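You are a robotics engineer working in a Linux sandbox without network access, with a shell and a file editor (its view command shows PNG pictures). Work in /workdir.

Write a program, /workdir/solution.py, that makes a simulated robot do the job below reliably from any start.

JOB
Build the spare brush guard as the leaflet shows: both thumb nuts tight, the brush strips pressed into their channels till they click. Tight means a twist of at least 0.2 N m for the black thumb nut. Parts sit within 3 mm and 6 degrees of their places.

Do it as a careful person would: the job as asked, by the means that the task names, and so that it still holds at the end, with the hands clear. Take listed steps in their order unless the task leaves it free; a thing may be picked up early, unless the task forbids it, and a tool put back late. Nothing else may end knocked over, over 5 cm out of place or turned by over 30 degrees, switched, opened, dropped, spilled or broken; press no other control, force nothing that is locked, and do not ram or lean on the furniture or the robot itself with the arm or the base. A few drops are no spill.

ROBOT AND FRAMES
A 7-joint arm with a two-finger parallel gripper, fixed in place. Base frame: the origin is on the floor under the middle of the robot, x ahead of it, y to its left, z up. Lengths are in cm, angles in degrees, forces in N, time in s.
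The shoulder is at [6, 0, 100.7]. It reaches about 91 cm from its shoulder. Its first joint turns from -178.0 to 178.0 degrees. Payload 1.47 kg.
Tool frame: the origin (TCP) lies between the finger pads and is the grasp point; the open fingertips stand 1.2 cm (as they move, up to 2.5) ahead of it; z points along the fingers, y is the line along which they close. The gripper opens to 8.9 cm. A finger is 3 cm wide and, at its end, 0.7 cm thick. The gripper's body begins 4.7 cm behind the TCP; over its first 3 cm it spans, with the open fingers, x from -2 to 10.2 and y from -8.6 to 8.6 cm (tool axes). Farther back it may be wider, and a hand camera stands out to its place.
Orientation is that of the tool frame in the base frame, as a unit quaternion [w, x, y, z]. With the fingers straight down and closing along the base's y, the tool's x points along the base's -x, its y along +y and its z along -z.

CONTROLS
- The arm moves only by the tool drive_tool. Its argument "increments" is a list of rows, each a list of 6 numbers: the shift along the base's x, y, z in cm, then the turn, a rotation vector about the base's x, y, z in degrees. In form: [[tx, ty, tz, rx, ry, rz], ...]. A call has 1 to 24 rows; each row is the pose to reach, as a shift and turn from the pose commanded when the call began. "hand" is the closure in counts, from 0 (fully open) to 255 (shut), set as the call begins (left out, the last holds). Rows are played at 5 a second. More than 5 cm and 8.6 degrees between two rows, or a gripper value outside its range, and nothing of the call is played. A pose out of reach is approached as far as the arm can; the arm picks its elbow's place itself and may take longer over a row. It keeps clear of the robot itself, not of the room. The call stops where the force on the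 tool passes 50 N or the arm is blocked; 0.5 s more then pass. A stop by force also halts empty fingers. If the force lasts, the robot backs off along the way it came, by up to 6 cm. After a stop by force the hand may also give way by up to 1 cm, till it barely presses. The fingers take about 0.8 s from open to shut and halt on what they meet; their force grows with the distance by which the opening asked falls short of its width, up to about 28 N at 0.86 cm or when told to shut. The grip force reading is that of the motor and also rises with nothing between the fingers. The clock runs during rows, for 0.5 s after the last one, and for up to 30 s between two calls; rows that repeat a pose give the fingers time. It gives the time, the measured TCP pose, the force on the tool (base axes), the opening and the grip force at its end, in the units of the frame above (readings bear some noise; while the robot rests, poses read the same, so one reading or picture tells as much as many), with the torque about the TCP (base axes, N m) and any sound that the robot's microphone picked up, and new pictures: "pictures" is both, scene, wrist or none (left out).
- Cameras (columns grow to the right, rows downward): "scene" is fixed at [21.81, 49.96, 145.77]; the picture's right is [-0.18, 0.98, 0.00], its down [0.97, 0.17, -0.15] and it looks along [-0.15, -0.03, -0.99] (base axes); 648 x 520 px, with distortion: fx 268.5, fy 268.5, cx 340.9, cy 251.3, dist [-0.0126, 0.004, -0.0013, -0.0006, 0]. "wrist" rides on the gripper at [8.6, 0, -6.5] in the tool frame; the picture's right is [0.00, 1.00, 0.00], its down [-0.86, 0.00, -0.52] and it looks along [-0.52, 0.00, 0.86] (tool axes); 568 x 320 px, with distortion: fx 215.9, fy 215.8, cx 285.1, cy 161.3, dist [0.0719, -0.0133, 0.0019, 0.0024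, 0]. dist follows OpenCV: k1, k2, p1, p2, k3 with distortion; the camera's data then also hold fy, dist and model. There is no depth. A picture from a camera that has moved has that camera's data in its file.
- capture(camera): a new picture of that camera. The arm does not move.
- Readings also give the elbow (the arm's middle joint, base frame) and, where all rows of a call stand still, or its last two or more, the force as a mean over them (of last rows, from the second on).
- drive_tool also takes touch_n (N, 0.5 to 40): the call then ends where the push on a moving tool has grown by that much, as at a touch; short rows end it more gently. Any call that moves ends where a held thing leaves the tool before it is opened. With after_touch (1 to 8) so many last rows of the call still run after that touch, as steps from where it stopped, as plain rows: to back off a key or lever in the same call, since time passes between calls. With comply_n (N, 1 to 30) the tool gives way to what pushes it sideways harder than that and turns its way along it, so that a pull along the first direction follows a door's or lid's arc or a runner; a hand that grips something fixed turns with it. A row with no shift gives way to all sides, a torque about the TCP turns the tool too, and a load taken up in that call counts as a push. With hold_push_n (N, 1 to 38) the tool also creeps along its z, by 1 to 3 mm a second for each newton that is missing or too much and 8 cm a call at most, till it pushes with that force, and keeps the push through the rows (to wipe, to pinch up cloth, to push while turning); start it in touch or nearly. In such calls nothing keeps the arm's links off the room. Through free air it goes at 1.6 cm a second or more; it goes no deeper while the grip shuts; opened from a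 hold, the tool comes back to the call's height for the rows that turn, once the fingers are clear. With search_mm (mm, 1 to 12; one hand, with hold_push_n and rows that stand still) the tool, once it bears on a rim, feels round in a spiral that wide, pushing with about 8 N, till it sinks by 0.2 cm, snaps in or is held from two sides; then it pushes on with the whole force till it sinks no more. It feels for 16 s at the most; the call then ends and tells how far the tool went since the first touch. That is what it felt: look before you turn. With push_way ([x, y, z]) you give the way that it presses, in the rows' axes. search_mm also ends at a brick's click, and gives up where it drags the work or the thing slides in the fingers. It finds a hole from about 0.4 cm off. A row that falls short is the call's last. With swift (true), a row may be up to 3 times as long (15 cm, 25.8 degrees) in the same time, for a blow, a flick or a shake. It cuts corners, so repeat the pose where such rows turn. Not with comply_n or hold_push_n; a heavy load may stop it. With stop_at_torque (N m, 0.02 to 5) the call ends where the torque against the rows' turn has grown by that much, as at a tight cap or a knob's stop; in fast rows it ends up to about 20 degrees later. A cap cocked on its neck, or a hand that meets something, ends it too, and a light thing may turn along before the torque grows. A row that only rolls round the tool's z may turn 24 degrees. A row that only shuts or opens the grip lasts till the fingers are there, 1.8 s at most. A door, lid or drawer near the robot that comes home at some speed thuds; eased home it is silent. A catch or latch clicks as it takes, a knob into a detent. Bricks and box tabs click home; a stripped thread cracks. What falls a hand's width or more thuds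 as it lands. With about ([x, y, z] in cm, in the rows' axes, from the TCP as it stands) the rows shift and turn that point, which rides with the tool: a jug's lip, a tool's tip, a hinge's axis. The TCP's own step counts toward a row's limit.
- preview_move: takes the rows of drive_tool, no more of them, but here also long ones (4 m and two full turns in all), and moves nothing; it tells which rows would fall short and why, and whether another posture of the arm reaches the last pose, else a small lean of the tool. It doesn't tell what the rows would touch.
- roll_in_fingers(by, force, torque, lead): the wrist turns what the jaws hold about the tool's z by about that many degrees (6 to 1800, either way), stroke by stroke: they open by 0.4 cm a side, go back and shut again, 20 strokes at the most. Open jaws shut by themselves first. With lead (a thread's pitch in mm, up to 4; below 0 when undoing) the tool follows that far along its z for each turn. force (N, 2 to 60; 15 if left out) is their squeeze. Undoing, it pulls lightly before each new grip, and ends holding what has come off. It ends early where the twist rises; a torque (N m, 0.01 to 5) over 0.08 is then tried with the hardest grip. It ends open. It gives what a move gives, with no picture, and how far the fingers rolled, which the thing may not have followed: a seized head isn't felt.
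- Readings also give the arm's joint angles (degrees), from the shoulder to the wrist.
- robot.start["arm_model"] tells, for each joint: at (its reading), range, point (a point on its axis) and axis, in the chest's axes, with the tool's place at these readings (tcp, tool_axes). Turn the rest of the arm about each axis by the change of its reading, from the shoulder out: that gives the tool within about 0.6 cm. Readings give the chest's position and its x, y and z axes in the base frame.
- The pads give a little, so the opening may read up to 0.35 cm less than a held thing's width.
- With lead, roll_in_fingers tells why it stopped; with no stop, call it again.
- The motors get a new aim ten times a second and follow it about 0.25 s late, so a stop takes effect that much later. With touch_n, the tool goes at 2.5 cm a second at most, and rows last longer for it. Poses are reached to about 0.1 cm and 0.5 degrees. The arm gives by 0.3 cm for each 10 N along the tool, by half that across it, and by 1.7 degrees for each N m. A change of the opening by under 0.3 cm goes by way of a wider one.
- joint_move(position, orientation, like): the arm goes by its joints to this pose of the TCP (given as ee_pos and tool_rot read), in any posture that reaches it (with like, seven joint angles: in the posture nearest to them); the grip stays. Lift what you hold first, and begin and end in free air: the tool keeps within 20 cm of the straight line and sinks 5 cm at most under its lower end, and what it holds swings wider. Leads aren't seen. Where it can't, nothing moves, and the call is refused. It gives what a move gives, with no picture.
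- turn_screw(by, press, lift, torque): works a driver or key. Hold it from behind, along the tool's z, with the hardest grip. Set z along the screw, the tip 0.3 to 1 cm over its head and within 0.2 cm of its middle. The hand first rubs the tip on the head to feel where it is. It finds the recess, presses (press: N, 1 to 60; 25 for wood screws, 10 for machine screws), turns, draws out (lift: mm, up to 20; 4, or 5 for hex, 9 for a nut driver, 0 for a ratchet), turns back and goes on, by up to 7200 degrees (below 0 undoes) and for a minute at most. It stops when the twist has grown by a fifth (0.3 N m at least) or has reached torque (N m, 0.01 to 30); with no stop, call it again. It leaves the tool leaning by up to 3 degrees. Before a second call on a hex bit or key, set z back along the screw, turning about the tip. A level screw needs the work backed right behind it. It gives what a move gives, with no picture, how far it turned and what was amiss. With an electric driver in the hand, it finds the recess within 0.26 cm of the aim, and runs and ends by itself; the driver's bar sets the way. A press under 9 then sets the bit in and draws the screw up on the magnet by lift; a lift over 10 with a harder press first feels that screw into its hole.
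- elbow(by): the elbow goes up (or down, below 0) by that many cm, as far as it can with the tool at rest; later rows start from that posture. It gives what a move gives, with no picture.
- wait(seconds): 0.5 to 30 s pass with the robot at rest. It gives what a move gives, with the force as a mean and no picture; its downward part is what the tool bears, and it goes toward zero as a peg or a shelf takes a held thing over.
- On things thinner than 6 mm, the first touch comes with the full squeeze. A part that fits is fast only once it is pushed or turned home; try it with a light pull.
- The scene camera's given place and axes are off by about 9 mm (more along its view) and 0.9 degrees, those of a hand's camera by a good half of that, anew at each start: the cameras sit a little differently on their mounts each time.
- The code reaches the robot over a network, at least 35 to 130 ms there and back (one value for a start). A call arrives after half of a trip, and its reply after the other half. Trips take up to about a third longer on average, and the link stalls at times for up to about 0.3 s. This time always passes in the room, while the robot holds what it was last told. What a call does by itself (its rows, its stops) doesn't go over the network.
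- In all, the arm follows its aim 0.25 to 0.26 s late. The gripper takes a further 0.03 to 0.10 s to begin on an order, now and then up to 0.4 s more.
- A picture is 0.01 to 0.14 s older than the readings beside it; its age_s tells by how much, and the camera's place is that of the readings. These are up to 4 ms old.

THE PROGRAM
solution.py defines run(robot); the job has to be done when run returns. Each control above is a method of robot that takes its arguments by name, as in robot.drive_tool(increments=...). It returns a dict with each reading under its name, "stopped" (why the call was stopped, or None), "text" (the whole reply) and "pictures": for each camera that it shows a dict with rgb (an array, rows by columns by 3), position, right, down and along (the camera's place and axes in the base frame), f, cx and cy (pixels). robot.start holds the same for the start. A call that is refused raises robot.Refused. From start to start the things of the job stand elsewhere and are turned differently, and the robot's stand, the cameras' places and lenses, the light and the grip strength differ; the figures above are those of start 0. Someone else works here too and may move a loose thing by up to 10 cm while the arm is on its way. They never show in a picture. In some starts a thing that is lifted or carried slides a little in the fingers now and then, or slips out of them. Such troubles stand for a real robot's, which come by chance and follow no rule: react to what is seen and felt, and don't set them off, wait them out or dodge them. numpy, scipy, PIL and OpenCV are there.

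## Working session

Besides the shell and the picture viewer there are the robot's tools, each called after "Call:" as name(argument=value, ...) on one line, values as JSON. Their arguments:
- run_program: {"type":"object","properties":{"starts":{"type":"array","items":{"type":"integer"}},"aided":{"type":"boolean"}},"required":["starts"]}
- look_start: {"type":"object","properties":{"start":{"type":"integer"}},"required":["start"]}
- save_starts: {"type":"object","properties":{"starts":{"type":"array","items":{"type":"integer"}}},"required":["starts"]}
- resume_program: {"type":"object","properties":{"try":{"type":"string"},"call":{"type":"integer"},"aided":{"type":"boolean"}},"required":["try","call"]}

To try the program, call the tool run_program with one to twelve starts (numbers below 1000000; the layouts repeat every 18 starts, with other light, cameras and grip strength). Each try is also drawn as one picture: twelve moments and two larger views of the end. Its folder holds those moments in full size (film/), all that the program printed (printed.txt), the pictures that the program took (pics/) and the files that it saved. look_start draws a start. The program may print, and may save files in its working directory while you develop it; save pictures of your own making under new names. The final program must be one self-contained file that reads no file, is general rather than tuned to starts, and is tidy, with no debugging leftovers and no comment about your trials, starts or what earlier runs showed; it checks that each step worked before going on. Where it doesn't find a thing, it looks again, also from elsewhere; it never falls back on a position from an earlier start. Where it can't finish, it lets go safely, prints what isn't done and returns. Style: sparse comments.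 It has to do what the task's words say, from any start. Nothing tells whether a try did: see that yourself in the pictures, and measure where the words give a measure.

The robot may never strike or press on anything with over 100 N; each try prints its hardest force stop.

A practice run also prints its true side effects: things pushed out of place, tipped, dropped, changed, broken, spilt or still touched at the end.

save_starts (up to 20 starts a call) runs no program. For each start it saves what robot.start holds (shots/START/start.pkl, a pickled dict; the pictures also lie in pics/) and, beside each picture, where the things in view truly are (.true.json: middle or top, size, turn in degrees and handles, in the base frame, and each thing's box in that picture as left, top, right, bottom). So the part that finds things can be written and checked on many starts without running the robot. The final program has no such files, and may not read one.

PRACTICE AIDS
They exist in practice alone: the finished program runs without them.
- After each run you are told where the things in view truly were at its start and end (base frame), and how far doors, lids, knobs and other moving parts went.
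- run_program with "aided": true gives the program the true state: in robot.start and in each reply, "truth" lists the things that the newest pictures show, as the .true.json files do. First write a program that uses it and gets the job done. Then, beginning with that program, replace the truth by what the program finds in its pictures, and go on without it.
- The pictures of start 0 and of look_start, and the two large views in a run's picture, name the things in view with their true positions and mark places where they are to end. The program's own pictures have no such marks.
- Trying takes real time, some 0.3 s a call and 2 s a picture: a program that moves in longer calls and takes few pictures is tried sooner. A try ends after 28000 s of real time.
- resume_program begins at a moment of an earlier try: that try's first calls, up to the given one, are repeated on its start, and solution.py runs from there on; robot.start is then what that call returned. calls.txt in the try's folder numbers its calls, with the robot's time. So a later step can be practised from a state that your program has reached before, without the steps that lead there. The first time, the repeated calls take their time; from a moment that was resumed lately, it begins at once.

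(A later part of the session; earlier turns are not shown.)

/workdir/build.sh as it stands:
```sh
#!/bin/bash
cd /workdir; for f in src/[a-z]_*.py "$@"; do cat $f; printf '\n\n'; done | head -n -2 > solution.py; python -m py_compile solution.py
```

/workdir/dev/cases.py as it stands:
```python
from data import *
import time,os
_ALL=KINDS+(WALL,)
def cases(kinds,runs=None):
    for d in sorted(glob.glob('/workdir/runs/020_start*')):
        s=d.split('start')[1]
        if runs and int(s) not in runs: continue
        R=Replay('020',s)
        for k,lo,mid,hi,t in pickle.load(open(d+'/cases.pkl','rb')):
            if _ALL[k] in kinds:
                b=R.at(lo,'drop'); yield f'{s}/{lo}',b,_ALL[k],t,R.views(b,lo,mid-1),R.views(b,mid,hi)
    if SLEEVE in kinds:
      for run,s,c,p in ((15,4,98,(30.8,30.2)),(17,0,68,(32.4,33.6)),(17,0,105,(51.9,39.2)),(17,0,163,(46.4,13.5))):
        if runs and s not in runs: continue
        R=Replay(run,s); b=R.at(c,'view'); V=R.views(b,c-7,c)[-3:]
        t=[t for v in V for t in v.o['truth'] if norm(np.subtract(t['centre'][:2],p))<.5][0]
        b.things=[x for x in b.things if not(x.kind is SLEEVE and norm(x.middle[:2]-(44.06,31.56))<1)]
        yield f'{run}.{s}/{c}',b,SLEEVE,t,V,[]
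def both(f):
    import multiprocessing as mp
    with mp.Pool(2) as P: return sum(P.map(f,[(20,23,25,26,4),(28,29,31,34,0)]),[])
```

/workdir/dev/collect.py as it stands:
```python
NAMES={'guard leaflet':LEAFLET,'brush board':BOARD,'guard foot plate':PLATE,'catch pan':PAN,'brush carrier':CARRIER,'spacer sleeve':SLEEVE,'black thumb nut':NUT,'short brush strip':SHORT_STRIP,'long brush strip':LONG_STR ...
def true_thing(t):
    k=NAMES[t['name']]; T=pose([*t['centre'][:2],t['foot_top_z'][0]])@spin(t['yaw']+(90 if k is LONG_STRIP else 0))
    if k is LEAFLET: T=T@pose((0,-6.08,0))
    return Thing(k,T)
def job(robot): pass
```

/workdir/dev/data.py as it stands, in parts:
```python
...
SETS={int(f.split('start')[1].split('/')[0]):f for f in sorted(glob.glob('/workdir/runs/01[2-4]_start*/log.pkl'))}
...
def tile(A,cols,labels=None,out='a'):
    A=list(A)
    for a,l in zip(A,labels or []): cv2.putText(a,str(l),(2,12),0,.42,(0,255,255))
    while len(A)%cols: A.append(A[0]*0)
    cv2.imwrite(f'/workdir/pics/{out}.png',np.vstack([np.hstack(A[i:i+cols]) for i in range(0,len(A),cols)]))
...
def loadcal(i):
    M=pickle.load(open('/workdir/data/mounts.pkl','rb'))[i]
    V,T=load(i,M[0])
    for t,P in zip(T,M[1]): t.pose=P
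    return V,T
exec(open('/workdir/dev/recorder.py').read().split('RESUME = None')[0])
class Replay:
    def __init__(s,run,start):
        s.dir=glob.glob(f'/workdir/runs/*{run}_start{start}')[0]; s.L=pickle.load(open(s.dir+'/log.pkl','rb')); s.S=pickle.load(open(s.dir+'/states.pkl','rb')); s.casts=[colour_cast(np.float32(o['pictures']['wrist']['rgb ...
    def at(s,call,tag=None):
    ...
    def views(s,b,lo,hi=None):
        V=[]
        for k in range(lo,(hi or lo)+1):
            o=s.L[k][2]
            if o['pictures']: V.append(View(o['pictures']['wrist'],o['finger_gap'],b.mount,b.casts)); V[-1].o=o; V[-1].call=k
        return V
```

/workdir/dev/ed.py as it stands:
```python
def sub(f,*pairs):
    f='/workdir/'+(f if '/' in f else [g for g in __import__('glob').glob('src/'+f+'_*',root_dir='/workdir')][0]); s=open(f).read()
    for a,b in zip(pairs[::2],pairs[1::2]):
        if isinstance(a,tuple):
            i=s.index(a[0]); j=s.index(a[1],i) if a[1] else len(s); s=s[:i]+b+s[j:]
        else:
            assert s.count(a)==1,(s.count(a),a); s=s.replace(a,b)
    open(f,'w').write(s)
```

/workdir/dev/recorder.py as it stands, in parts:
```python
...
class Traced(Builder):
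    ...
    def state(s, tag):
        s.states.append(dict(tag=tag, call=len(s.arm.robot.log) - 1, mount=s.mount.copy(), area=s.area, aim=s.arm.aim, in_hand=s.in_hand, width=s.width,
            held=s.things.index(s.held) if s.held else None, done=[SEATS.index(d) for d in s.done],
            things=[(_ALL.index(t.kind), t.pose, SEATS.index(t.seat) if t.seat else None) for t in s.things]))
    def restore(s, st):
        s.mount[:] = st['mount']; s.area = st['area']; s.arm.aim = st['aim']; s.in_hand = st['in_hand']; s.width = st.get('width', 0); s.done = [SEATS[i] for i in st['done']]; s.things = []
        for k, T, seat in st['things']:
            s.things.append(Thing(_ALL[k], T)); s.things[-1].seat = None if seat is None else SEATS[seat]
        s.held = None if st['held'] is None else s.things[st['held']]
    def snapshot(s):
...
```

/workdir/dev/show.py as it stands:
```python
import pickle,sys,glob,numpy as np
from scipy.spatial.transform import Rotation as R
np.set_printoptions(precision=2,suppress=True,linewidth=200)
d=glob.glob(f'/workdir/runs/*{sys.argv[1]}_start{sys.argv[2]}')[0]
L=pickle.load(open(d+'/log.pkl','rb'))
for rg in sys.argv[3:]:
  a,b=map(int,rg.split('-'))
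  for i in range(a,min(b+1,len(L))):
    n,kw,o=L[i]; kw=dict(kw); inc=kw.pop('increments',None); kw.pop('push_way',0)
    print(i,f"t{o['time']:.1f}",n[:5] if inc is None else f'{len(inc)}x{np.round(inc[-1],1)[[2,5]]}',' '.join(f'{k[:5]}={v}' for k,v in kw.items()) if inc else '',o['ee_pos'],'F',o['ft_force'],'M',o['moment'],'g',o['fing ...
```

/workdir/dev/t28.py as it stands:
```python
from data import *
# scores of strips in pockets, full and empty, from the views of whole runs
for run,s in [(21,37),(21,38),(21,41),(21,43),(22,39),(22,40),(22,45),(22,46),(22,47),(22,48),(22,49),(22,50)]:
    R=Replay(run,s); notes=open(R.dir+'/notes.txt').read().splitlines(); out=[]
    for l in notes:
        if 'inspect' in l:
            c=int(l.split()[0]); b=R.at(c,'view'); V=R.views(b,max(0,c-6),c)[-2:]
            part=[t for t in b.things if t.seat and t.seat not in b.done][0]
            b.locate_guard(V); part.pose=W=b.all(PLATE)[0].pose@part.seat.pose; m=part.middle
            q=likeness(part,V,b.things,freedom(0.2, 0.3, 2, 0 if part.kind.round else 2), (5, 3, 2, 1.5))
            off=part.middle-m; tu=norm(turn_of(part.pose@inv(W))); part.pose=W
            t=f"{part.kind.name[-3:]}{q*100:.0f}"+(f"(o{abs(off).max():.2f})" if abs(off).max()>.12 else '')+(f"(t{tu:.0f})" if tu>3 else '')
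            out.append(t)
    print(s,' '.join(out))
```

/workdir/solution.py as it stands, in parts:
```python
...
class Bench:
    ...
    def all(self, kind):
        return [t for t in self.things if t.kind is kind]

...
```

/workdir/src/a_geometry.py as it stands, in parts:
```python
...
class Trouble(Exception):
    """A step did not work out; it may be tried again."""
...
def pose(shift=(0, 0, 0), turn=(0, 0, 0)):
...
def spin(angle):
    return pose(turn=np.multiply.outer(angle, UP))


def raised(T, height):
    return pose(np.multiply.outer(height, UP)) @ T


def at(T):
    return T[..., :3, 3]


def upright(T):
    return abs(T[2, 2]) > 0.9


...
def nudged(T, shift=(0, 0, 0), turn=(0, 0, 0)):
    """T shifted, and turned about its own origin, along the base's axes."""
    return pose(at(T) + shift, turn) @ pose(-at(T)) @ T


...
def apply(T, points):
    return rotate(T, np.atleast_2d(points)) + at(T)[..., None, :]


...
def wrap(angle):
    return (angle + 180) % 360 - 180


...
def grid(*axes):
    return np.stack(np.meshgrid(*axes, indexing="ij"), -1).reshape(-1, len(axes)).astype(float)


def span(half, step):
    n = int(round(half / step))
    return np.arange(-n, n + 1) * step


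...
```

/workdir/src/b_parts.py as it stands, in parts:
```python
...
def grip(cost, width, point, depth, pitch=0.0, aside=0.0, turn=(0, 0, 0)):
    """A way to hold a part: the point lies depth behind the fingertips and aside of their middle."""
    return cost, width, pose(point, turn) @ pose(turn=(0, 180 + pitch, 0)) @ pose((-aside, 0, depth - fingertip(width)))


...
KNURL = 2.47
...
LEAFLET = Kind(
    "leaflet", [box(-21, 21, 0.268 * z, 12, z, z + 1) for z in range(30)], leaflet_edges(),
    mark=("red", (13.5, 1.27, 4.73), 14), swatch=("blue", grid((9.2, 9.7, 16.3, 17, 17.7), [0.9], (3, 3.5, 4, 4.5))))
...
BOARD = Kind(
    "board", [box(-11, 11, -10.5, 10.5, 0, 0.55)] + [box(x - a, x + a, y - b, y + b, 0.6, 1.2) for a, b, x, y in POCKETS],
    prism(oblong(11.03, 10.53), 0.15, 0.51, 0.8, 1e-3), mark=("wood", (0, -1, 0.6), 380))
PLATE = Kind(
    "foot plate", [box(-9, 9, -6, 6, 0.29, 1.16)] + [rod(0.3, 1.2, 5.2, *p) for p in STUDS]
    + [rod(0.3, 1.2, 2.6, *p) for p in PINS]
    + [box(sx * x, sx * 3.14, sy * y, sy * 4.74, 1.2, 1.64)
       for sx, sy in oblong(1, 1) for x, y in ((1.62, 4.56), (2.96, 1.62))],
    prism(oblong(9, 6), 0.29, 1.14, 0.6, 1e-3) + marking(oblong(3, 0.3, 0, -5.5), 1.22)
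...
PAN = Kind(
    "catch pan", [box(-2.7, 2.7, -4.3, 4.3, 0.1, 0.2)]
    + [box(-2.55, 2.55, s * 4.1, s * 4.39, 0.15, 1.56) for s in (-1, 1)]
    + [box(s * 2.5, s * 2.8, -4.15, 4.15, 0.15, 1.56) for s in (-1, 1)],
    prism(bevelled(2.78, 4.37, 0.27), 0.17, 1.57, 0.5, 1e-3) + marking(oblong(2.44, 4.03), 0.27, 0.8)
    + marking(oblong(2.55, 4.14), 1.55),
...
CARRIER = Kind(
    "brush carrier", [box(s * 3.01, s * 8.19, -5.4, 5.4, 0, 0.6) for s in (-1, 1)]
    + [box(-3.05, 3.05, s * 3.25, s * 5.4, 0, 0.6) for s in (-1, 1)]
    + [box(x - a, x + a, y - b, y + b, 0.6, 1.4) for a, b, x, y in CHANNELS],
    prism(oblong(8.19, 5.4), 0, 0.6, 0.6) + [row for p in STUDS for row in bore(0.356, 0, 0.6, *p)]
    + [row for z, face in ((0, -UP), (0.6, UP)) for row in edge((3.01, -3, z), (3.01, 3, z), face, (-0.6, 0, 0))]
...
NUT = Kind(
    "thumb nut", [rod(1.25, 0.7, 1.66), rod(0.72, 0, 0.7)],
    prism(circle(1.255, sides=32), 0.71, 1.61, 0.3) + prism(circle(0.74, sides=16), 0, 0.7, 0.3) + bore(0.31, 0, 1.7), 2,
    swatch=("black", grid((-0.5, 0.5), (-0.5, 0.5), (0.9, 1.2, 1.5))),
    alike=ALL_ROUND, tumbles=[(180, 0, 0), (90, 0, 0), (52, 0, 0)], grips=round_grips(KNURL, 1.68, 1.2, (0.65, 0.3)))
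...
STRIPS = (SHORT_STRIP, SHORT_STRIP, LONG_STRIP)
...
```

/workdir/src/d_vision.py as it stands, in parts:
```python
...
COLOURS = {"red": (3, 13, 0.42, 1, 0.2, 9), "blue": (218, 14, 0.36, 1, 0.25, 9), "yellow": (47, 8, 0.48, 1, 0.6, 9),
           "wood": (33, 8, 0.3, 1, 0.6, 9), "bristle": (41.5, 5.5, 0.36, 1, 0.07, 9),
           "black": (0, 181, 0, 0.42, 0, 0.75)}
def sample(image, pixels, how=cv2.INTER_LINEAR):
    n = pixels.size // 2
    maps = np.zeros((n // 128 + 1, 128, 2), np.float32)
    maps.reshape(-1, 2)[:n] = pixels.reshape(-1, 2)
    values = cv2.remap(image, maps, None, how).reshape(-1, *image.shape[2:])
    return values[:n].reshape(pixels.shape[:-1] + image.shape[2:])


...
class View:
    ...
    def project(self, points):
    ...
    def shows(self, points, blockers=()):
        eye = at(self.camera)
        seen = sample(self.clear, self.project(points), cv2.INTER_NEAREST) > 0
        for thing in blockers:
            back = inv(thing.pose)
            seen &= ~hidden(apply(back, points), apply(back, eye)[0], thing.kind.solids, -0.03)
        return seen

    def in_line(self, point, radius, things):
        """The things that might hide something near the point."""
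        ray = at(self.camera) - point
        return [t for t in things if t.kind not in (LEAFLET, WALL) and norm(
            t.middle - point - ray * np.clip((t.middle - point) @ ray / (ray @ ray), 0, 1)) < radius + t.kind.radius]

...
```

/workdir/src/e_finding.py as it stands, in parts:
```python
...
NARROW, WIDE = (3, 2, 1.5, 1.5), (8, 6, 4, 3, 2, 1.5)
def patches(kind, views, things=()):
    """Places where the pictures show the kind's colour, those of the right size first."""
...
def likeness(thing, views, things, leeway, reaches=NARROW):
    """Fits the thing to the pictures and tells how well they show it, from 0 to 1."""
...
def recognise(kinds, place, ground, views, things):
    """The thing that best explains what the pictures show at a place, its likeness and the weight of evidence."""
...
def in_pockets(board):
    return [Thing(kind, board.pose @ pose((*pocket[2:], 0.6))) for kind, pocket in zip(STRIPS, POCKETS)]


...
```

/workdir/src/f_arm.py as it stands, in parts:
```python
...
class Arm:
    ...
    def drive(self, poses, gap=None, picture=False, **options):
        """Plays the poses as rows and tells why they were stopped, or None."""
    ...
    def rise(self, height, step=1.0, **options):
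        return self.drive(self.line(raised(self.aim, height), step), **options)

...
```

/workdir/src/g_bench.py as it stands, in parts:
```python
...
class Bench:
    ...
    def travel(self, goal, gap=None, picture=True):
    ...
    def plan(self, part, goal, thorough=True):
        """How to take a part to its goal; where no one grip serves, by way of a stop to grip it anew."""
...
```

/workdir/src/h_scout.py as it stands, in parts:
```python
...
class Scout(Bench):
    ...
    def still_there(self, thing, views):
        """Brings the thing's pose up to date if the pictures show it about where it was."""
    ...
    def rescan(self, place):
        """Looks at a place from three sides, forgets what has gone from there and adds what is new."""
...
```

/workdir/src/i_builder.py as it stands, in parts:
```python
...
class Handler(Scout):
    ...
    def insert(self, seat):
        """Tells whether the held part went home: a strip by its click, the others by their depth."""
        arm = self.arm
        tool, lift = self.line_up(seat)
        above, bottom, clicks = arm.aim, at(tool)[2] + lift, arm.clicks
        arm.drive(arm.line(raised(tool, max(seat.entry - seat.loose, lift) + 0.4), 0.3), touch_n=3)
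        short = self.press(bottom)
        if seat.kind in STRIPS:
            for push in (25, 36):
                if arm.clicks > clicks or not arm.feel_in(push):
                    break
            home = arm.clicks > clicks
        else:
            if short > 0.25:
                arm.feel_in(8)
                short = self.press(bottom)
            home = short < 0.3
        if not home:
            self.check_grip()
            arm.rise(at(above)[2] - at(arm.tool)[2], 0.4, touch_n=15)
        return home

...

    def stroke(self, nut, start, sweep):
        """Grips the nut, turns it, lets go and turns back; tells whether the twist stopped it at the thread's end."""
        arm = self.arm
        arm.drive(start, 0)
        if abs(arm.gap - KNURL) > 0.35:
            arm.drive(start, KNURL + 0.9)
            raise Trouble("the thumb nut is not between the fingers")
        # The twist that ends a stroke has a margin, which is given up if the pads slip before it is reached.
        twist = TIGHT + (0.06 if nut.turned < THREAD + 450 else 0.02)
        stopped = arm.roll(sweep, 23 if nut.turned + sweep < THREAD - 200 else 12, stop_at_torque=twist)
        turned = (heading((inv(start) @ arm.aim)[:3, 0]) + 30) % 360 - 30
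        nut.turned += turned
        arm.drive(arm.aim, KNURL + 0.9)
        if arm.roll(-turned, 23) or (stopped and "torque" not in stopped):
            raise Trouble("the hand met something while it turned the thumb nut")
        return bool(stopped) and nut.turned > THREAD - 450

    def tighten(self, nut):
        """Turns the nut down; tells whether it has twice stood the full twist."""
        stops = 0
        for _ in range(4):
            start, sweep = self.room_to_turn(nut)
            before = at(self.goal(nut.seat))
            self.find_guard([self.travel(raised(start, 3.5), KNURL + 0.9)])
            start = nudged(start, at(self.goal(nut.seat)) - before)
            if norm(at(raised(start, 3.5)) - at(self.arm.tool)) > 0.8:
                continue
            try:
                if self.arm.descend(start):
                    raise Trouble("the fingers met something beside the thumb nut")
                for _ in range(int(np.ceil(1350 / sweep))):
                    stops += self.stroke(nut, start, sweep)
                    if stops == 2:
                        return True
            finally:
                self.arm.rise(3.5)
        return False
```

```bash
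cd /workdir/dev && cat > e2.py <<'E'
from ed import sub
sub('b','    upright = [grip(abs(pitch) / 8 + 8 * (depths[0] - depth) ** 2 + 5 * abs(aside),\n                    width, (0, 0, height), depth - abs(pitch) / 60, pitch, aside)\n               for',
 '    steep = [grip(abs(pitch) / 8 + 8 * (depths[0] - depth) ** 2 + 5 * abs(aside),\n                  width, (0, 0, height), depth - abs(pitch) / 60, pitch, aside)\n             for',
 'return upright + slanted','return steep + slanted')
sub('h','0 if score > 0.7 else 20','0 if score > 0.7 else 18')
sub('i',
'''            if not self.still_there(part, [self.travel(raised(plan.tool, rise), opening)]):
                raise Trouble(f"the {part.kind.name} is not where it was")
            if abs(''','''            above = raised(plan.tool, rise)
            if not self.still_there(part, [self.travel(above, opening)]):
                self.rescan(part.middle)
                if part not in self.things:
                    raise Trouble(f"the {part.kind.name} is not where it was")
            if abs(''',
'''        tool = part.pose @ inv(before) @ plan.tool
''','''        if norm(at(arm.aim) - at(above)) > 0.1:
            self.travel(above, opening, picture=False)
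        tool = part.pose @ inv(before) @ plan.tool
''',
'''        if part.kind not in STRIPS and likeness(part, [view], self.things, leeway, (6, 4, 3, 2, 1.5)) > 0.5:''',
'''        plain = upright(part.pose) and part.kind not in STRIPS
        if plain and likeness(part, [view], self.things, leeway, WIDE[1:]) > 0.5:''',
'slack = 3.0 if self.held.kind in STRIPS else 1.2','slack = 1.2 + sag(self.held.kind)',
'self.arm.rise(-slack - 0.1, 0.15, touch_n=2.5)','self.arm.rise(-slack - 0.1, 0.2, touch_n=2.5)',
'raised(tool, seat.entry - seat.loose + 1.3)','raised(tool, seat.entry - seat.loose + 1.3 + sag(seat.kind))',
'span(140, 5)','span(155, 5)',
)
E
python e2.py; python show.py 22 45 150-165 | cut -c1-170
```

```text
150 t298.6 1x[ 0. -0.] hand=255 [44.97, 56.31, 81.33] F [-0.5, -3.2, 0.8] M [-0.08, -0.03, 0.03] g 2.47   
151 t299.7 2x[  0. -35.] stop_=0.26 [44.99, 56.21, 81.33] F [-1.2, -2.8, -0.6] M [0.06, -0.09, 0.03] g 2.47   
152 t301.2 1x[ 0. -0.] hand=158 [44.91, 56.3, 81.41] F [-0.2, -0.5, 0.3] M [0.02, 0.0, -0.02] g 3.37   
153 t302.3 2x[ 0. 35.]  [45.06, 56.38, 81.4] F [-0.3, -0.4, -0.8] M [0.05, 0.04, 0.02] g 3.37   
154 t303.5 1x[ 0. -0.] hand=255 [44.97, 56.29, 81.36] F [0.5, -3.0, 0.1] M [-0.06, 0.02, 0.0] g 2.52   
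155 t304.6 2x[  0. -35.] stop_=0.26 [44.97, 56.21, 81.36] F [-2.5, -5.5, 1.1] M [0.06, 0.06, 0.05] g 2.52   
156 t306.1 1x[ 0. -0.] hand=158 [44.96, 56.2, 81.35] F [0.4, 0.5, -1.1] M [0.0, 0.0, -0.01] g 3.39   
157 t307.1 2x[ 0. 35.]  [44.92, 56.42, 81.38] F [0.8, 0.6, 0.9] M [-0.02, 0.01, -0.01] g 3.39   
158 t308.5 1x[ 0. -0.] hand=255 [44.94, 56.3, 81.33] F [-1.0, -2.2, 0.4] M [-0.02, 0.01, 0.0] g 2.48   
159 t309.5 2x[  0. -35.] stop_=0.26 [44.94, 56.21, 81.34] F [-0.8, -4.5, 0.5] M [-0.13, 0.13, 0.05] g 2.48   
160 t311.0 1x[ 0. -0.] hand=158 [44.97, 56.39, 81.4] F [-0.2, -0.3, -0.1] M [0.01, 0.02, -0.01] g 3.41   
161 t312.1 2x[ 0. 35.]  [44.94, 56.43, 81.33] F [0.1, -0.2, -0.5] M [0.01, 0.02, -0.02] g 3.41   
162 t313.3 1x[ 0. -0.] hand=255 [45.02, 56.33, 81.33] F [-0.9, -2.2, 1.1] M [-0.05, 0.01, 0.0] g 2.46   
163 t314.5 2x[  0. -35.] stop_=0.26 [45.02, 56.2, 81.34] F [-1.4, -4.7, 0.2] M [-0.16, 0.1, -0.01] g 2.46   
164 t316.0 1x[ 0. -0.] hand=158 [45.02, 56.2, 81.35] F [0.6, 0.2, 0.1] M [0.02, 0.0, -0.01] g 3.37   
165 t317.0 2x[ 0. 35.]  [45.07, 56.29, 81.4] F [0.0, -0.4, -0.3] M [0.03, 0.01, 0.01] g 3.37   
```

```bash
cd /workdir/dev && cat > e3.py <<'E'
from ed import sub
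sub('i',
'def stroke(self, nut, start, sweep):','def stroke(self, nut, sweep):',
'''        arm = self.arm
        arm.drive(start, 0)''','''        arm, start = self.arm, self.arm.aim
        arm.drive(start, 0)''',
'''        arm.drive(arm.aim, KNURL + 0.9)
        if arm.roll''','''        centred = nudged(start, np.multiply(arm.reply["ft_force"], (0.008, 0.008, 0)))
        arm.drive(centred @ spin(turned), KNURL + 0.9)
        if arm.roll''',
'self.stroke(nut, start, sweep)','self.stroke(nut, sweep)')
sub('dev/recorder.py',"s.held = None if st['held']","s.casts[:] = st.get('casts', s.casts)\n        s.held = None if st['held']",
 "mount=s.mount.copy(),","mount=s.mount.copy(), casts=s.casts[:12],")
E
python e3.py; cd ..; ./build.sh dev/recorder.py
```

```text
(no output)
```

Call:
run_program(starts=[36,42,44,51,52,53], aided=true)

```text
start 36: the program ran to its end; ended at 690 s after 373 calls; force stops 0; side effects: none; picture: runs/023_start36/film.png
truly, at the start (base frame, cm): guard foot plate middle [32.1, 41.3, 76.6], turned 9.0 degrees; catch pan middle [9.4, 49.8, 74.8], turned -11.0 degrees; spacer sleeve middle [63.1, 31.5, 75.0], turned -137.0 degrees; spacer sleeve middle [55.4, 9.8, 75.0], turned 133.0 degrees; spacer sleeve middle [62.2, 27.9, 74.9], turned 139.0 degrees; spacer sleeve middle [51.6, 11.5, 75.6], turned -25.0 degrees; brush carrier middle [18.2, 60.3, 74.7], turned -43.0 degrees; black thumb nut middle [32.7, 19.6, 74.8], turned -78.0 degrees; black thumb nut middle [43.2, 27.7, 75.4], turned -121.0 degrees; long brush strip middle [51.0, 32.5, 77.9], turned -133.0 degrees; short brush strip middle [46.3, 29.6, 77.9], turned -43.0 degrees; short brush strip middle [54.3, 22.1, 77.9], turned -43.0 degrees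; brush board middle [48.6, 24.0, 74.6], turned -43.0 degrees; connector middle [61.9, -13.8, 74.8], turned -57.0 degrees; moulded knob middle [70.0, -6.4, 74.8], turned -5.0 degrees
truly, at the end (base frame, cm): guard foot plate middle [32.1, 41.3, 76.6], turned 9.0 degrees; catch pan middle [32.1, 41.3, 76.0], turned 9.0 degrees; brush carrier middle [32.1, 41.3, 77.9], turned 9.0 degrees; black thumb nut middle [24.8, 44.2, 78.6], turned -110.0 degrees; black thumb nut middle [38.2, 46.2, 78.6], turned 146.0 degrees; long brush strip middle [28.2, 40.7, 81.2], turned 9.0 degrees; short brush strip middle [32.7, 37.2, 81.2], turned 9.0 degrees; short brush strip middle [31.5, 45.3, 81.2], turned 9.0 degrees; guard leaflet middle [49.2, 54.3, 88.7], turned -44.0 degrees; brush board middle [48.6, 24.0, 74.6], turned -43.0 degrees
truly, parts that move: sample box left back ear turns from 90 (shut) to 0 (open) degrees: 0 at the start, 0 to 0 on the way, 0 at the end; sample box left lid wing turns from 90 (shut) to 0 (open) degrees: 0 at the start, 0 to 0 on the way, 0 at the end
The brush guard is built.
real 483 cpu 26

start 42: the program ran to its end; ended at 684 s after 353 calls; force stops 0; side effects: none; picture: runs/023_start42/film.png
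truly, at the start (base frame, cm): guard foot plate middle [33.8, 35.7, 76.6], turned 61.0 degrees; catch pan middle [12.2, 36.8, 74.8], turned 141.0 degrees; spacer sleeve middle [52.6, -2.1, 75.0], turned -75.0 degrees; spacer sleeve middle [42.4, 27.1, 75.0], turned -130.0 degrees; spacer sleeve middle [63.6, 16.6, 75.0], turned -90.0 degrees; spacer sleeve middle [19.7, 30.1, 75.0], turned -91.0 degrees; brush carrier middle [15.9, 52.7, 74.7], turned 119.0 degrees; black thumb nut middle [31.5, 13.5, 75.3], turned -134.0 degrees; black thumb nut middle [72.5, 16.9, 74.8], turned 1.0 degrees; long brush strip middle [50.7, 20.6, 77.9], turned -135.0 degrees; short brush strip middle [46.0, 17.9, 77.9], turned -45.0 degrees; short brush strip middle [53.8, 10.2, 77.9], turned -45.0 degrees; guard leaflet middle [49.4, 46.6, 88.7], turned -45.0 degrees
truly, at the end (base frame, cm): guard foot plate middle [33.8, 35.7, 76.6], turned 61.0 degrees; catch pan middle [33.8, 35.8, 76.0], turned 61.0 degrees; brush carrier middle [33.8, 35.7, 77.9], turned 61.0 degrees; black thumb nut middle [33.7, 43.6, 78.6], turned 28.0 degrees; black thumb nut middle [27.0, 31.7, 78.6], turned 3.0 degrees; long brush strip middle [31.9, 32.3, 81.2], turned -119.0 degrees; short brush strip middle [37.4, 33.7, 81.2], turned 61.0 degrees; short brush strip middle [30.2, 37.7, 81.2], turned 61.0 degrees; guard leaflet middle [49.4, 46.6, 88.7], turned -45.0 degrees; brush board middle [48.1, 12.3, 74.6], turned -45.0 degrees
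truly, parts that move: sample box left lid wing turns from 90 (shut) to 0 (open) degrees: 0 at the start, 0 to 0 on the way, 0 at the end; sample box left side turns from 90 (shut) to 0 (open) degrees: 0 at the start, 0 to 0 on the way, 0 at the end; sample box left back ear turns from 90 (shut) to 0 (open) degrees: 0 at the start, 0 to 0 on the way, 0 at the end
63 t120 spacer sleeve is not where it was
The brush guard is built.
real 469 cpu 26

start 44: the program ran to its end; ended at 634 s after 337 calls; force stops 0; side effects: none; picture: runs/023_start44/film.png
truly, at the start (base frame, cm): guard foot plate middle [45.1, 35.0, 76.6], turned 43.0 degrees; catch pan middle [26.5, 39.1, 74.8], turned 139.0 degrees; spacer sleeve middle [52.0, 23.8, 75.6], turned -50.0 degrees; spacer sleeve middle [47.2, 10.4, 75.0], turned 119.0 degrees; spacer sleeve middle [57.3, 11.6, 75.6], turned -39.0 degrees; spacer sleeve middle [52.9, 7.2, 75.0], turned -109.0 degrees; brush carrier middle [32.9, 53.2, 74.7], turned -45.0 degrees; black thumb nut middle [58.5, 32.8, 74.8], turned 88.0 degrees; black thumb nut middle [72.7, 25.8, 74.8], turned 19.0 degrees; long brush strip middle [62.8, 25.3, 77.9], turned -135.0 degrees; short brush strip middle [58.0, 22.6, 77.9], turned -45.0 degrees; short brush strip middle [65.8, 14.8, 77.9], turned -45.0 degrees; guard leaflet middle [55.7, 54.6, 88.7], turned -46.0 degrees; brush board middle [60.1, 17.0, 74.6], turned -45.0 degrees
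truly, at the end (base frame, cm): guard foot plate middle [45.1, 34.9, 76.6], turned 43.0 degrees; catch pan middle [45.1, 34.9, 76.0], turned -137.0 degrees; spacer sleeve middle [42.8, 27.4, 76.2], turned -51.0 degrees; spacer sleeve middle [37.4, 33.2, 76.2], turned -26.0 degrees; brush carrier middle [45.1, 35.0, 77.9], turned 43.0 degrees; black thumb nut middle [37.4, 33.2, 78.6], turned 60.0 degrees; black thumb nut middle [47.3, 42.5, 78.6], turned -11.0 degrees; long brush strip middle [42.2, 32.3, 81.2], turned -137.0 degrees; short brush strip middle [47.9, 32.0, 81.2], turned 43.0 degrees; short brush strip middle [42.3, 38.0, 81.2], turned 43.0 degrees; guard leaflet middle [55.7, 54.6, 88.7], turned -46.0 degrees; brush board middle [60.0, 16.9, 74.6], turned -45.0 degrees
truly, parts that move: sample box left side turns from 90 (shut) to 0 (open) degrees: 0 at the start, 0 to 0 on the way, 0 at the end
107 t209  row 7: the held thing left the tool; the commanded pose is n
The brush guard is built.
real 471 cpu 23

start 51: the program ran to its end; ended at 806 s after 486 calls; force stops 0; side effects: none; picture: runs/023_start51/film.png
truly, at the start (base frame, cm): guard foot plate middle [45.7, 49.2, 76.6], turned -53.0 degrees; catch pan middle [30.8, 42.8, 74.8], turned -155.0 degrees; spacer sleeve middle [43.3, 22.7, 74.9], turned 133.0 degrees; spacer sleeve middle [60.2, 43.6, 75.0], turned -89.0 degrees; spacer sleeve middle [41.4, 34.4, 75.0], turned -138.0 degrees; spacer sleeve middle [67.3, 34.6, 75.0], turned 133.0 degrees; brush carrier middle [27.2, 62.7, 74.7], turned -55.0 degrees; black thumb nut middle [75.0, 33.5, 74.8], turned -124.0 degrees; black thumb nut middle [35.1, 32.0, 74.8], turned -50.0 degrees; long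 brush strip middle [59.6, 34.9, 77.9], turned -134.0 degrees; short brush strip middle [54.9, 32.1, 77.9], turned -44.0 degrees; short brush strip middle [62.8, 24.5, 77.9], turned -44.0 degrees
truly, at the end (base frame, cm): guard foot plate middle [45.6, 49.0, 76.6], turned -55.0 degrees; catch pan middle [45.6, 49.0, 76.0], turned 125.0 degrees; brush carrier middle [45.6, 49.1, 77.9], turned -55.0 degrees; black thumb nut middle [52.8, 45.8, 78.6], turned -146.0 degrees; black thumb nut middle [45.0, 56.9, 78.6], turned 52.0 degrees; long brush strip middle [43.4, 52.2, 81.2], turned -55.0 degrees; short brush strip middle [42.3, 46.7, 81.2], turned -55.0 degrees; short brush strip middle [49.0, 51.4, 81.2], turned -55.0 degrees; guard leaflet middle [59.1, 58.7, 88.7], turned -46.0 degrees; brush board middle [57.1, 26.5, 74.6], turned -44.0 degrees
truly, parts that move: sample box left lid wing turns from 90 (shut) to 0 (open) degrees: 0 at the start, 0 to 0 on the way, 0 at the end
The brush guard is built.
real 685 cpu 25

start 52: the program ran to its end; ended at 32 s after 25 calls; force stops 0; side effects: none; picture: runs/023_start52/film.png
truly, at the start (base frame, cm): guard foot plate middle [35.7, 35.2, 76.6], turned -131.0 degrees; catch pan middle [9.5, 51.7, 74.8], turned -38.0 degrees; spacer sleeve middle [19.1, 35.2, 75.0], turned -38.0 degrees; spacer sleeve middle [58.3, 23.2, 75.6], turned 94.0 degrees; spacer sleeve middle [48.0, 7.2, 75.6], turned 172.0 degrees; spacer sleeve middle [67.8, 22.3, 75.0], turned 76.0 degrees; brush carrier middle [23.2, 55.8, 74.7], turned -47.0 degrees; black thumb nut middle [40.0, 14.1, 75.4], turned -82.0 degrees; black thumb nut middle [55.4, 6.7, 74.8], turned -111.0 degrees; long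 brush strip middle [50.4, 28.1, 77.9], turned -133.0 degrees; short brush strip middle [45.7, 25.3, 77.9], turned -43.0 degrees; short brush strip middle [53.7, 17.8, 77.9], turned -43.0 degrees; guard leaflet middle [44.8, 56.6, 88.7], turned -44.0 degrees
truly, at the end (base frame, cm): guard foot plate middle [35.7, 35.2, 76.6], turned -131.0 degrees; catch pan middle [9.5, 51.7, 74.8], turned -38.0 degrees; spacer sleeve middle [19.1, 35.2, 75.0], turned -38.0 degrees; spacer sleeve middle [58.3, 23.2, 75.6], turned 94.0 degrees; spacer sleeve middle [48.0, 7.2, 75.6], turned 172.0 degrees; spacer sleeve middle [67.8, 22.3, 75.0], turned 76.0 degrees; brush carrier middle [23.2, 55.8, 74.7], turned -47.0 degrees; black thumb nut middle [40.0, 14.1, 75.4], turned -82.0 degrees; black thumb nut middle [55.4, 6.7, 74.8], turned -111.0 degrees; long brush strip middle [50.4, 28.1, 77.9], turned -133.0 degrees; short brush strip middle [45.7, 25.3, 77.9], turned -43.0 degrees; short brush strip middle [53.7, 17.8, 77.9], turned -43.0 degrees; connector middle [61.9, -13.8, 74.8], turned -57.0 degrees; moulded knob middle [70.0, -6.4, 74.8], turned -5.0 degrees
truly, parts that move: sample box left front ear turns from 90 (shut) to 0 (open) degrees: -0 at the start, -0 to -0 on the way, -0 at the end; sample box left side turns from 90 (shut) to 0 (open) degrees: 0 at the start, 0 to 0 on the way, 0 at the end
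Stopped, because the foot plate and the leaflet were not found. Not done: catch pan, spacer sleeve, spacer sleeve, spacer sleeve, spacer sleeve, brush carrier, thumb nut, thumb nut, long brush strip, short brush strip, short brush strip.
real 20 cpu 2

start 53: the program ran to its end; ended at 700 s after 390 calls; force stops 0; side effects: none; picture: runs/023_start53/film.png
truly, at the start (base frame, cm): guard foot plate middle [38.8, 48.4, 76.6], turned -38.0 degrees; catch pan middle [7.2, 59.6, 74.8], turned 100.0 degrees; spacer sleeve middle [55.0, 42.9, 75.0], turned -49.0 degrees; spacer sleeve middle [25.1, 37.4, 75.0], turned -10.0 degrees; spacer sleeve middle [46.1, 27.2, 75.6], turned 34.0 degrees; spacer sleeve middle [36.0, 35.6, 75.0], turned -173.0 degrees; brush carrier middle [23.0, 66.2, 74.7], turned -54.0 degrees; black thumb nut middle [22.7, 49.4, 74.8], turned -55.0 degrees; black thumb nut middle [61.9, 19.6, 74.8], turned -69.0 degrees; long brush strip middle [52.2, 35.9, 77.9], turned -135.0 degrees; short brush strip middle [47.4, 33.2, 77.9], turned -45.0 degrees; short brush strip middle [55.1, 25.5, 77.9], turned -45.0 degrees; brush board middle [49.5, 27.6, 74.6], turned -45.0 degrees; guard leaflet middle [48.0, 62.1, 88.7], turned -45.0 degrees; moulded knob middle [70.0, 0.7, 74.8], turned -5.0 degrees; connector middle [61.9, -6.7, 74.8], turned -57.0 degrees
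truly, at the end (base frame, cm): guard foot plate middle [38.8, 48.4, 76.6], turned -38.0 degrees; catch pan middle [38.8, 48.3, 76.0], turned 142.0 degrees; brush carrier middle [38.8, 48.4, 77.9], turned -38.0 degrees; black thumb nut middle [36.0, 55.7, 78.6], turned -83.0 degrees; black thumb nut middle [46.7, 47.3, 78.6], turned 174.0 degrees; long brush strip middle [35.7, 50.8, 81.2], turned -38.0 degrees; short brush strip middle [36.2, 45.2, 81.2], turned -38.0 degrees; short brush strip middle [41.3, 51.6, 81.2], turned -38.0 degrees; guard leaflet middle [48.0, 62.1, 88.7], turned -45.0 degrees; brush board middle [49.5, 27.6, 74.6], turned -45.0 degrees
The brush guard is built.
real 553 cpu 24
```

```bash
cd /workdir/dev && cat > t30.py <<'E'
from data import *
R=Replay(23,52); b=R.at(2,'view'); b.casts=[]; V=R.views(b,1,7)
for v in V:
    print(v.call,b.casts[-1],np.percentile(v.rgb.max(2),85),v.grain)
    for k in (LEAFLET,PLATE):
        pl=patches(k,[v]); print(k.name,[(p,)+recognise([k],p,74.,[v],[])[1:] for p in pl[:3]])
    P=apply(pose((35.7,35.2,74))@spin(-131),grid(span(2,1),[-5.5],[1.2]))
    print([sample(h,v.project(P)) for h in v.hsv])
tile([cv2.resize(v.rgb[...,::-1].astype('uint8'),None,fx=1.4,fy=1.4) for v in V[:2]],2)
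E
python t30.py
```

```text
2 [1.08 1.02 0.9 ] 166.0 0.9008913040161133
leaflet [(array([60.3 , 64.53]), np.float64(0.0), np.float64(9.180092063116438)), (array([51.05, 43.73]), np.float64(0.9302325581395349), np.float64(23.799508150253928)), (array([10.82, 50.99]), np.float64(0.0), np.float64(9.276429337367343))]
foot plate []
[array([49.95, 49.59, 49.67, 49.18, 48.91], dtype=float32), array([0.46, 0.47, 0.48, 0.47, 0.49], dtype=float32), array([1.01, 1.01, 1.02, 1.02, 1.01], dtype=float32)]
4 [1.08 1.02 0.9 ] 170.0 0.7911396622657776
leaflet [(array([47.85, 72.17]), np.float64(0.0), np.float64(14.21113174651858)), (array([12.46, 52.58]), np.float64(0.010104463544002799), np.float64(5.626080192883279)), (array([50.85, 43.66]), np.float64(0.9387755102040817), np.float64(25.76995657152048))]
foot plate []
[array([47.99, 49.08, 48.21, 48.12, 47.51], dtype=float32), array([0.46, 0.46, 0.46, 0.49, 0.51], dtype=float32), array([1.04, 1.05, 1.05, 1.04, 1.02], dtype=float32)]
6 [1.08 1.02 0.9 ] 171.0 0.8285361528396606
leaflet [(array([50.81, 43.73]), np.float64(0.9230769230769231), np.float64(23.960009813816875))]
foot plate []
[array([ 49.2 ,  48.67,  48.71, 220.94, 342.2 ], dtype=float32), array([0.53, 0.55, 0.48, 0.04, 0.02], dtype=float32), array([1.09, 1.09, 0.9 , 0.25, 0.25], dtype=float32)]
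```

View /workdir/pics/a.png

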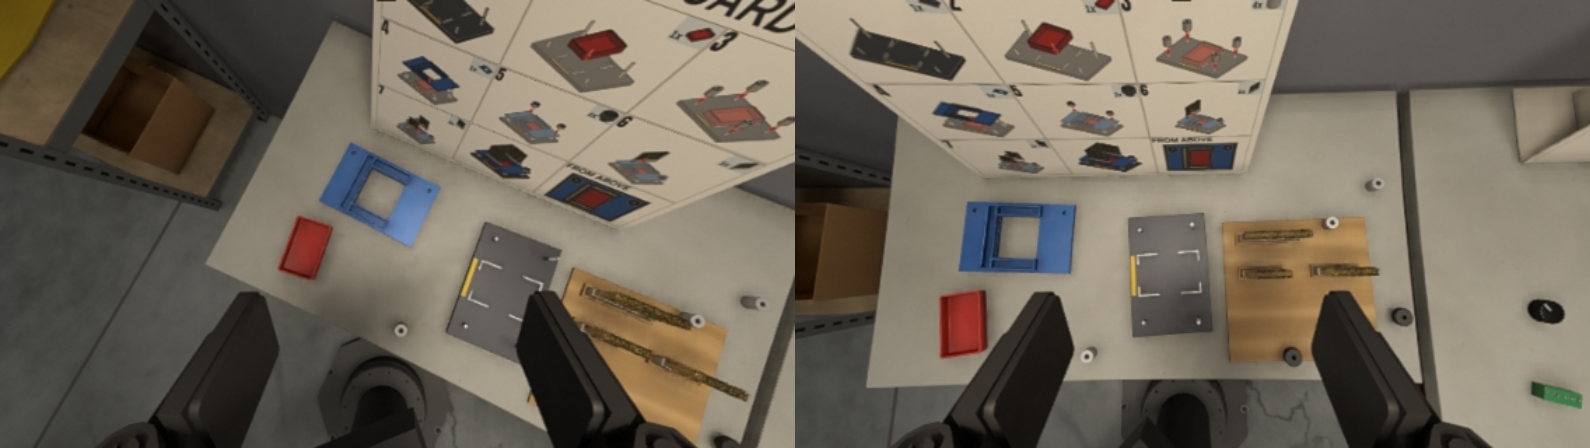

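```bash
cd /workdir/dev && cat > t31.py <<'E'
from data import *
import collections
S=collections.defaultdict(list)
dirs={}
for d in sorted(glob.glob('/workdir/runs/01[5-9]_start*')+glob.glob('/workdir/runs/02*_start*')):
    import os
    if os.path.exists(d+'/states.pkl'): dirs[int(d.split('start')[1])]=d
def probes(things):
    out=[]
    for t in things:
        k=t.kind
        if k is PLATE: out.append(('yellow',t,grid(span(2,.5),[-5.5],[1.2])))
        if k is LEAFLET: out+= [('lred',t,np.array(k.mark)+grid(span(1,.5),[0],[0])),('lblue',t,k.swatch[1])]
        if k is BOARD: out.append(('wood',t,grid(span(9,1.5),(-8,-6,-4,-2),[.55])))
        if k is PAN: out.append(('red',t,grid(span(2,1),span(3,1),[.25])))
        if k is CARRIER: out.append(('blue',t,grid((4,5,6,7,-6,-7),span(2,1),[.62])))
        if k in STRIPS: out.append(('bristle',t,k.swatch[1]))
        if k is NUT: out.append(('black',t,k.swatch[1]))
    return out
def take(s,V,things):
    per=collections.defaultdict(list)
    for v in V:
        for name,t,P in probes(things):
            P=apply(t.pose,P); ok=v.shows(P,[o for o in things if o is not t and o.kind in STRIPS])
            if ok.mean()>.8:
                h,sa,va=[np.median(wrap(x) if i==0 and 'red' in name else x) for i,x in enumerate(sample(c,v.project(P[ok]),cv2.INTER_NEAREST) for c in v.hsv)]; per[name].append((h,sa,va))
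    for n in per: S[n].append((s,np.array(per[n])))
for i in sorted(SETS):
    try: V,T=loadcal(i)
    except Exception as e: continue
    take(i,V[1:11],T)
for s,d in dirs.items():
    if s<18: continue
    R=Replay(d.split('/')[-1][:3],s); f=[x for x in R.S if x['tag'] in('fill','drop')]
    if not f: continue
    c=f[0]['call'] if f[0]['tag']=='fill' else 21
    b=R.at(c); b.casts=[]; take(s,R.views(b,1,c),b.things)
for n,L in S.items():
    A=np.vstack([a for _,a in L]); M=np.array([np.median(a,0) for _,a in L])
    print(n,len(L),'views 0/2/98/100%',*[np.percentile(A[:,i],(0,2,98,100)) for i in range(3)],'\n    start medians',*[np.percentile(M[:,i],(0,50,100)) for i in range(3)])
print(COLOURS)
E
python t31.py
```

```text
red 37 views 0/2/98/100% [0.08 0.27 2.59 2.76] [0.48 0.49 0.71 0.73] [0.52 0.55 1.04 1.07] 
    start medians [0.53 1.43 2.39] [0.56 0.63 0.67] [0.69 0.85 1.  ]
blue 37 views 0/2/98/100% [218.61 218.74 220.28 220.47] [0.52 0.56 0.67 0.68] [0.63 0.7  1.36 1.49] 
    start medians [218.67 219.54 220.29] [0.62 0.64 0.66] [0.67 0.87 1.04]
black 12 views 0/2/98/100% [ 14.68  21.83 313.47 334.68] [0.02 0.02 0.07 0.12] [0.13 0.2  0.59 0.63] 
    start medians [234.78 253.58 278.11] [0.03 0.04 0.06] [0.22 0.36 0.46]
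bristle 12 views 0/2/98/100% [37.13 37.43 40.72 41.38] [0.41 0.42 0.59 0.61] [0.32 0.34 0.53 0.55] 
    start medians [38.04 38.93 40.17] [0.48 0.52 0.56] [0.39 0.42 0.43]
lred 37 views 0/2/98/100% [0.18 0.29 2.72 3.07] [0.6  0.61 0.66 0.68] [0.45 0.48 0.64 0.67] 
    start medians [0.42 1.32 2.5 ] [0.61 0.64 0.66] [0.51 0.57 0.62]
yellow 37 views 0/2/98/100% [44.05 44.67 49.98 56.  ] [0.37 0.48 0.75 0.77] [0.75 0.79 1.4  1.44] 
    start medians [44.92 46.4  50.19] [0.52 0.68 0.72] [1.04 1.14 1.28]
lblue 37 views 0/2/98/100% [218.81 219.04 220.17 220.43] [0.54 0.55 0.59 0.6 ] [0.46 0.47 0.6  0.63] 
    start medians [219.18 219.58 220.18] [0.55 0.57 0.59] [0.48 0.54 0.59]
wood 37 views 0/2/98/100% [31.89 32.13 34.82 35.29] [0.37 0.38 0.43 0.43] [0.72 0.76 1.07 1.08] 
    start medians [32.12 33.83 34.59] [0.39 0.4  0.41] [0.85 0.97 1.08]
{'red': (3, 13, 0.42, 1, 0.2, 9), 'blue': (218, 14, 0.36, 1, 0.25, 9), 'yellow': (47, 8, 0.48, 1, 0.6, 9), 'wood': (33, 8, 0.3, 1, 0.6, 9), 'bristle': (41.5, 5.5, 0.36, 1, 0.07, 9), 'black': (0, 181, 0, 0.42, 0, 0.75)}
```

```bash
cd /workdir/dev && cat > t32.py <<'E'
from data import *
import os
full=[];empty=[]
for d in sorted(glob.glob('/workdir/runs/017_start*')+glob.glob('/workdir/runs/02[1-3]_start*')):
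    s=int(d.split('start')[1]); R=Replay(d.split('/')[-1][:3],s); out=[]
    for st in R.S:
        if st['tag']!='view' or st['call']<15: continue
        b=R.at(st['call'],'view')
        if not b.all(BOARD): continue
        P=in_pockets(b.all(BOARD)[0])
        if min(norm(p.middle-at(b.arm.tool)) for p in P)>16: continue
        V=R.views(b,st['call'])
        for p in P:
            there=[t for t in b.all(p.kind) if norm(t.middle-p.middle)<.5 and t is not b.held]
            if len([t for t in b.things if t.kind in STRIPS])<3 or norm(p.middle-at(b.arm.tool))>16 or b.held: continue
            t=there[0] if there else p; pts=apply(t.pose,t.kind.swatch[1]); v=V[0]; ok=v.shows(pts,v.in_line(pts.mean(0),5,[o for o in b.things if o is not t]))
            if ok.mean()>.5: (full if there else empty).append((s,st['call'],np.array([sample(c,v.project(pts[ok]),cv2.INTER_NEAREST) for c in v.hsv])))
pickle.dump((full,empty),open('/tmp/br.pkl','wb'))
print(len(full),len(empty))
for name,f in (('now',lambda h,s,v:(h>36)&(h<47)&(s>.36)),('lin',lambda h,s,v:(h>32+5*v)&(h<50)&(s>.33)),('35',lambda h,s,v:(h>35)&(h<49)&(s>.33))):
    print(name,'full',np.percentile([f(*x[2]).mean() for x in full],(0,2,10,50)),'empty',np.percentile([f(*x[2]).mean() for x in empty],(50,90,98,100)))
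E
python t32.py
```

```text
278 19
now full [0.51 0.67 0.83 1.  ] empty [0. 0. 0. 0.]
lin full [0.95 0.98 1.   1.  ] empty [0. 0. 0. 0.]
35 full [0.76 0.87 0.96 1.  ] empty [0.   0.02 0.05 0.05]
```

```bash
cd /workdir/dev && cat > e4.py <<'E'
from ed import sub
sub('d',('COLOURS = {','\n\ndef sample'),'''COLOURS = {"red": (3, 13, 0.33, 1, 0.2, 9), "blue": (220, 14, 0.33, 1, 0.25, 9), "yellow": (50, 10, 0.33, 1, 0.65, 9),
           "wood": (33, 8, 0.27, 1, 0.55, 9), "bristle": (45, 8, 0.33, 1, 0.07, 9), "black": (0, 181, 0, 0.42, 0, 0.8)}
''',
'''        return np.float32((abs(wrap(hue - middle)) < width)''','''        hue = hue + 5 * (1 - value)  # what lies in shade looks redder
        return np.float32((abs(wrap(hue - middle)) < width)''')
E
python e4.py; OMP_NUM_THREADS=1 python t21.py strip; python t28.py | sed 's/ pan.*nut[0-9]*//'
```

```text
20/162 short b tilt 90 z [74.5, 75.7] 1s: TOOK q0.65 e0.10 tilt90 |  plan 24
20/183 long br tilt 89 z [73.9, 77.8] 1s: TOOK q0.66 e0.27 tilt83 |  plan 57
23/124 short b tilt 0 z [74.0, 80.7] 2s: TOOK q0.67 e0.05 tilt0 |  plan 3
23/146 long br tilt 95 z [74.0, 75.7] 1s: TOOK q0.67 e0.12 tilt99 |  plan inf
25/168 short b tilt 0 z [74.6, 81.3] 2s: TOOK q0.69 e0.12 tilt0 |  plan 0
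25/189 long br tilt 96 z [74.0, 76.8] 1s: 
26/163 short b tilt 95 z [74.6, 76.4] 4s: TOOK q0.57 e10.45 tilt90 |  plan 19
28/162 short b tilt 0 z [74.6, 81.3] 3s: TOOK q0.69 e0.11 tilt0 |  plan 5
28/183 long br tilt 89 z [75.1, 76.4] 1s: 
29/121 short b tilt 67 z [74.5, 78.2] 1s: TOOK q0.65 e0.08 tilt68 |  plan 13
29/143 long br tilt 81 z [73.9, 76.5] 1s: TOOK q0.65 e0.72 tilt90 |  plan inf
31/163 short b tilt 89 z [74.5, 75.8] 1s: TOOK q0.71 e0.20 tilt90 |  plan 15
31/185 long br tilt 79 z [75.1, 77.5] 4s: TOOK q0.71 e0.15 tilt75 |  plan 87
34/136 short b tilt 90 z [74.5, 78.2] 1s: 
34/158 long br tilt 0 z [75.2, 81.9] 4s: TOOK q0.66 e0.10 tilt0 |  plan 1
37 rip67 rip76(o0.16) rip59
38 rip68 rip61 rip63(o0.14)
41 rip72 rip64 rip61
43 rip67(o0.20) rip64 rip67(o0.17)
39 rip63(o0.21) rip62(o0.14) rip69
40 rip51(o0.19) rip55(o0.16) rip63(o0.16)
45 rip71(o0.17) rip60(o0.23) rip65
46 rip65 rip51(o0.18) rip72
47 rip67 rip67 rip71(o0.38) rip61
48 rip72 rip65(o0.21) rip67
49 rip69(o0.13) rip64(o0.24) rip64
50 rip65(o0.12) rip56(o0.15) rip64(o0.16)
```

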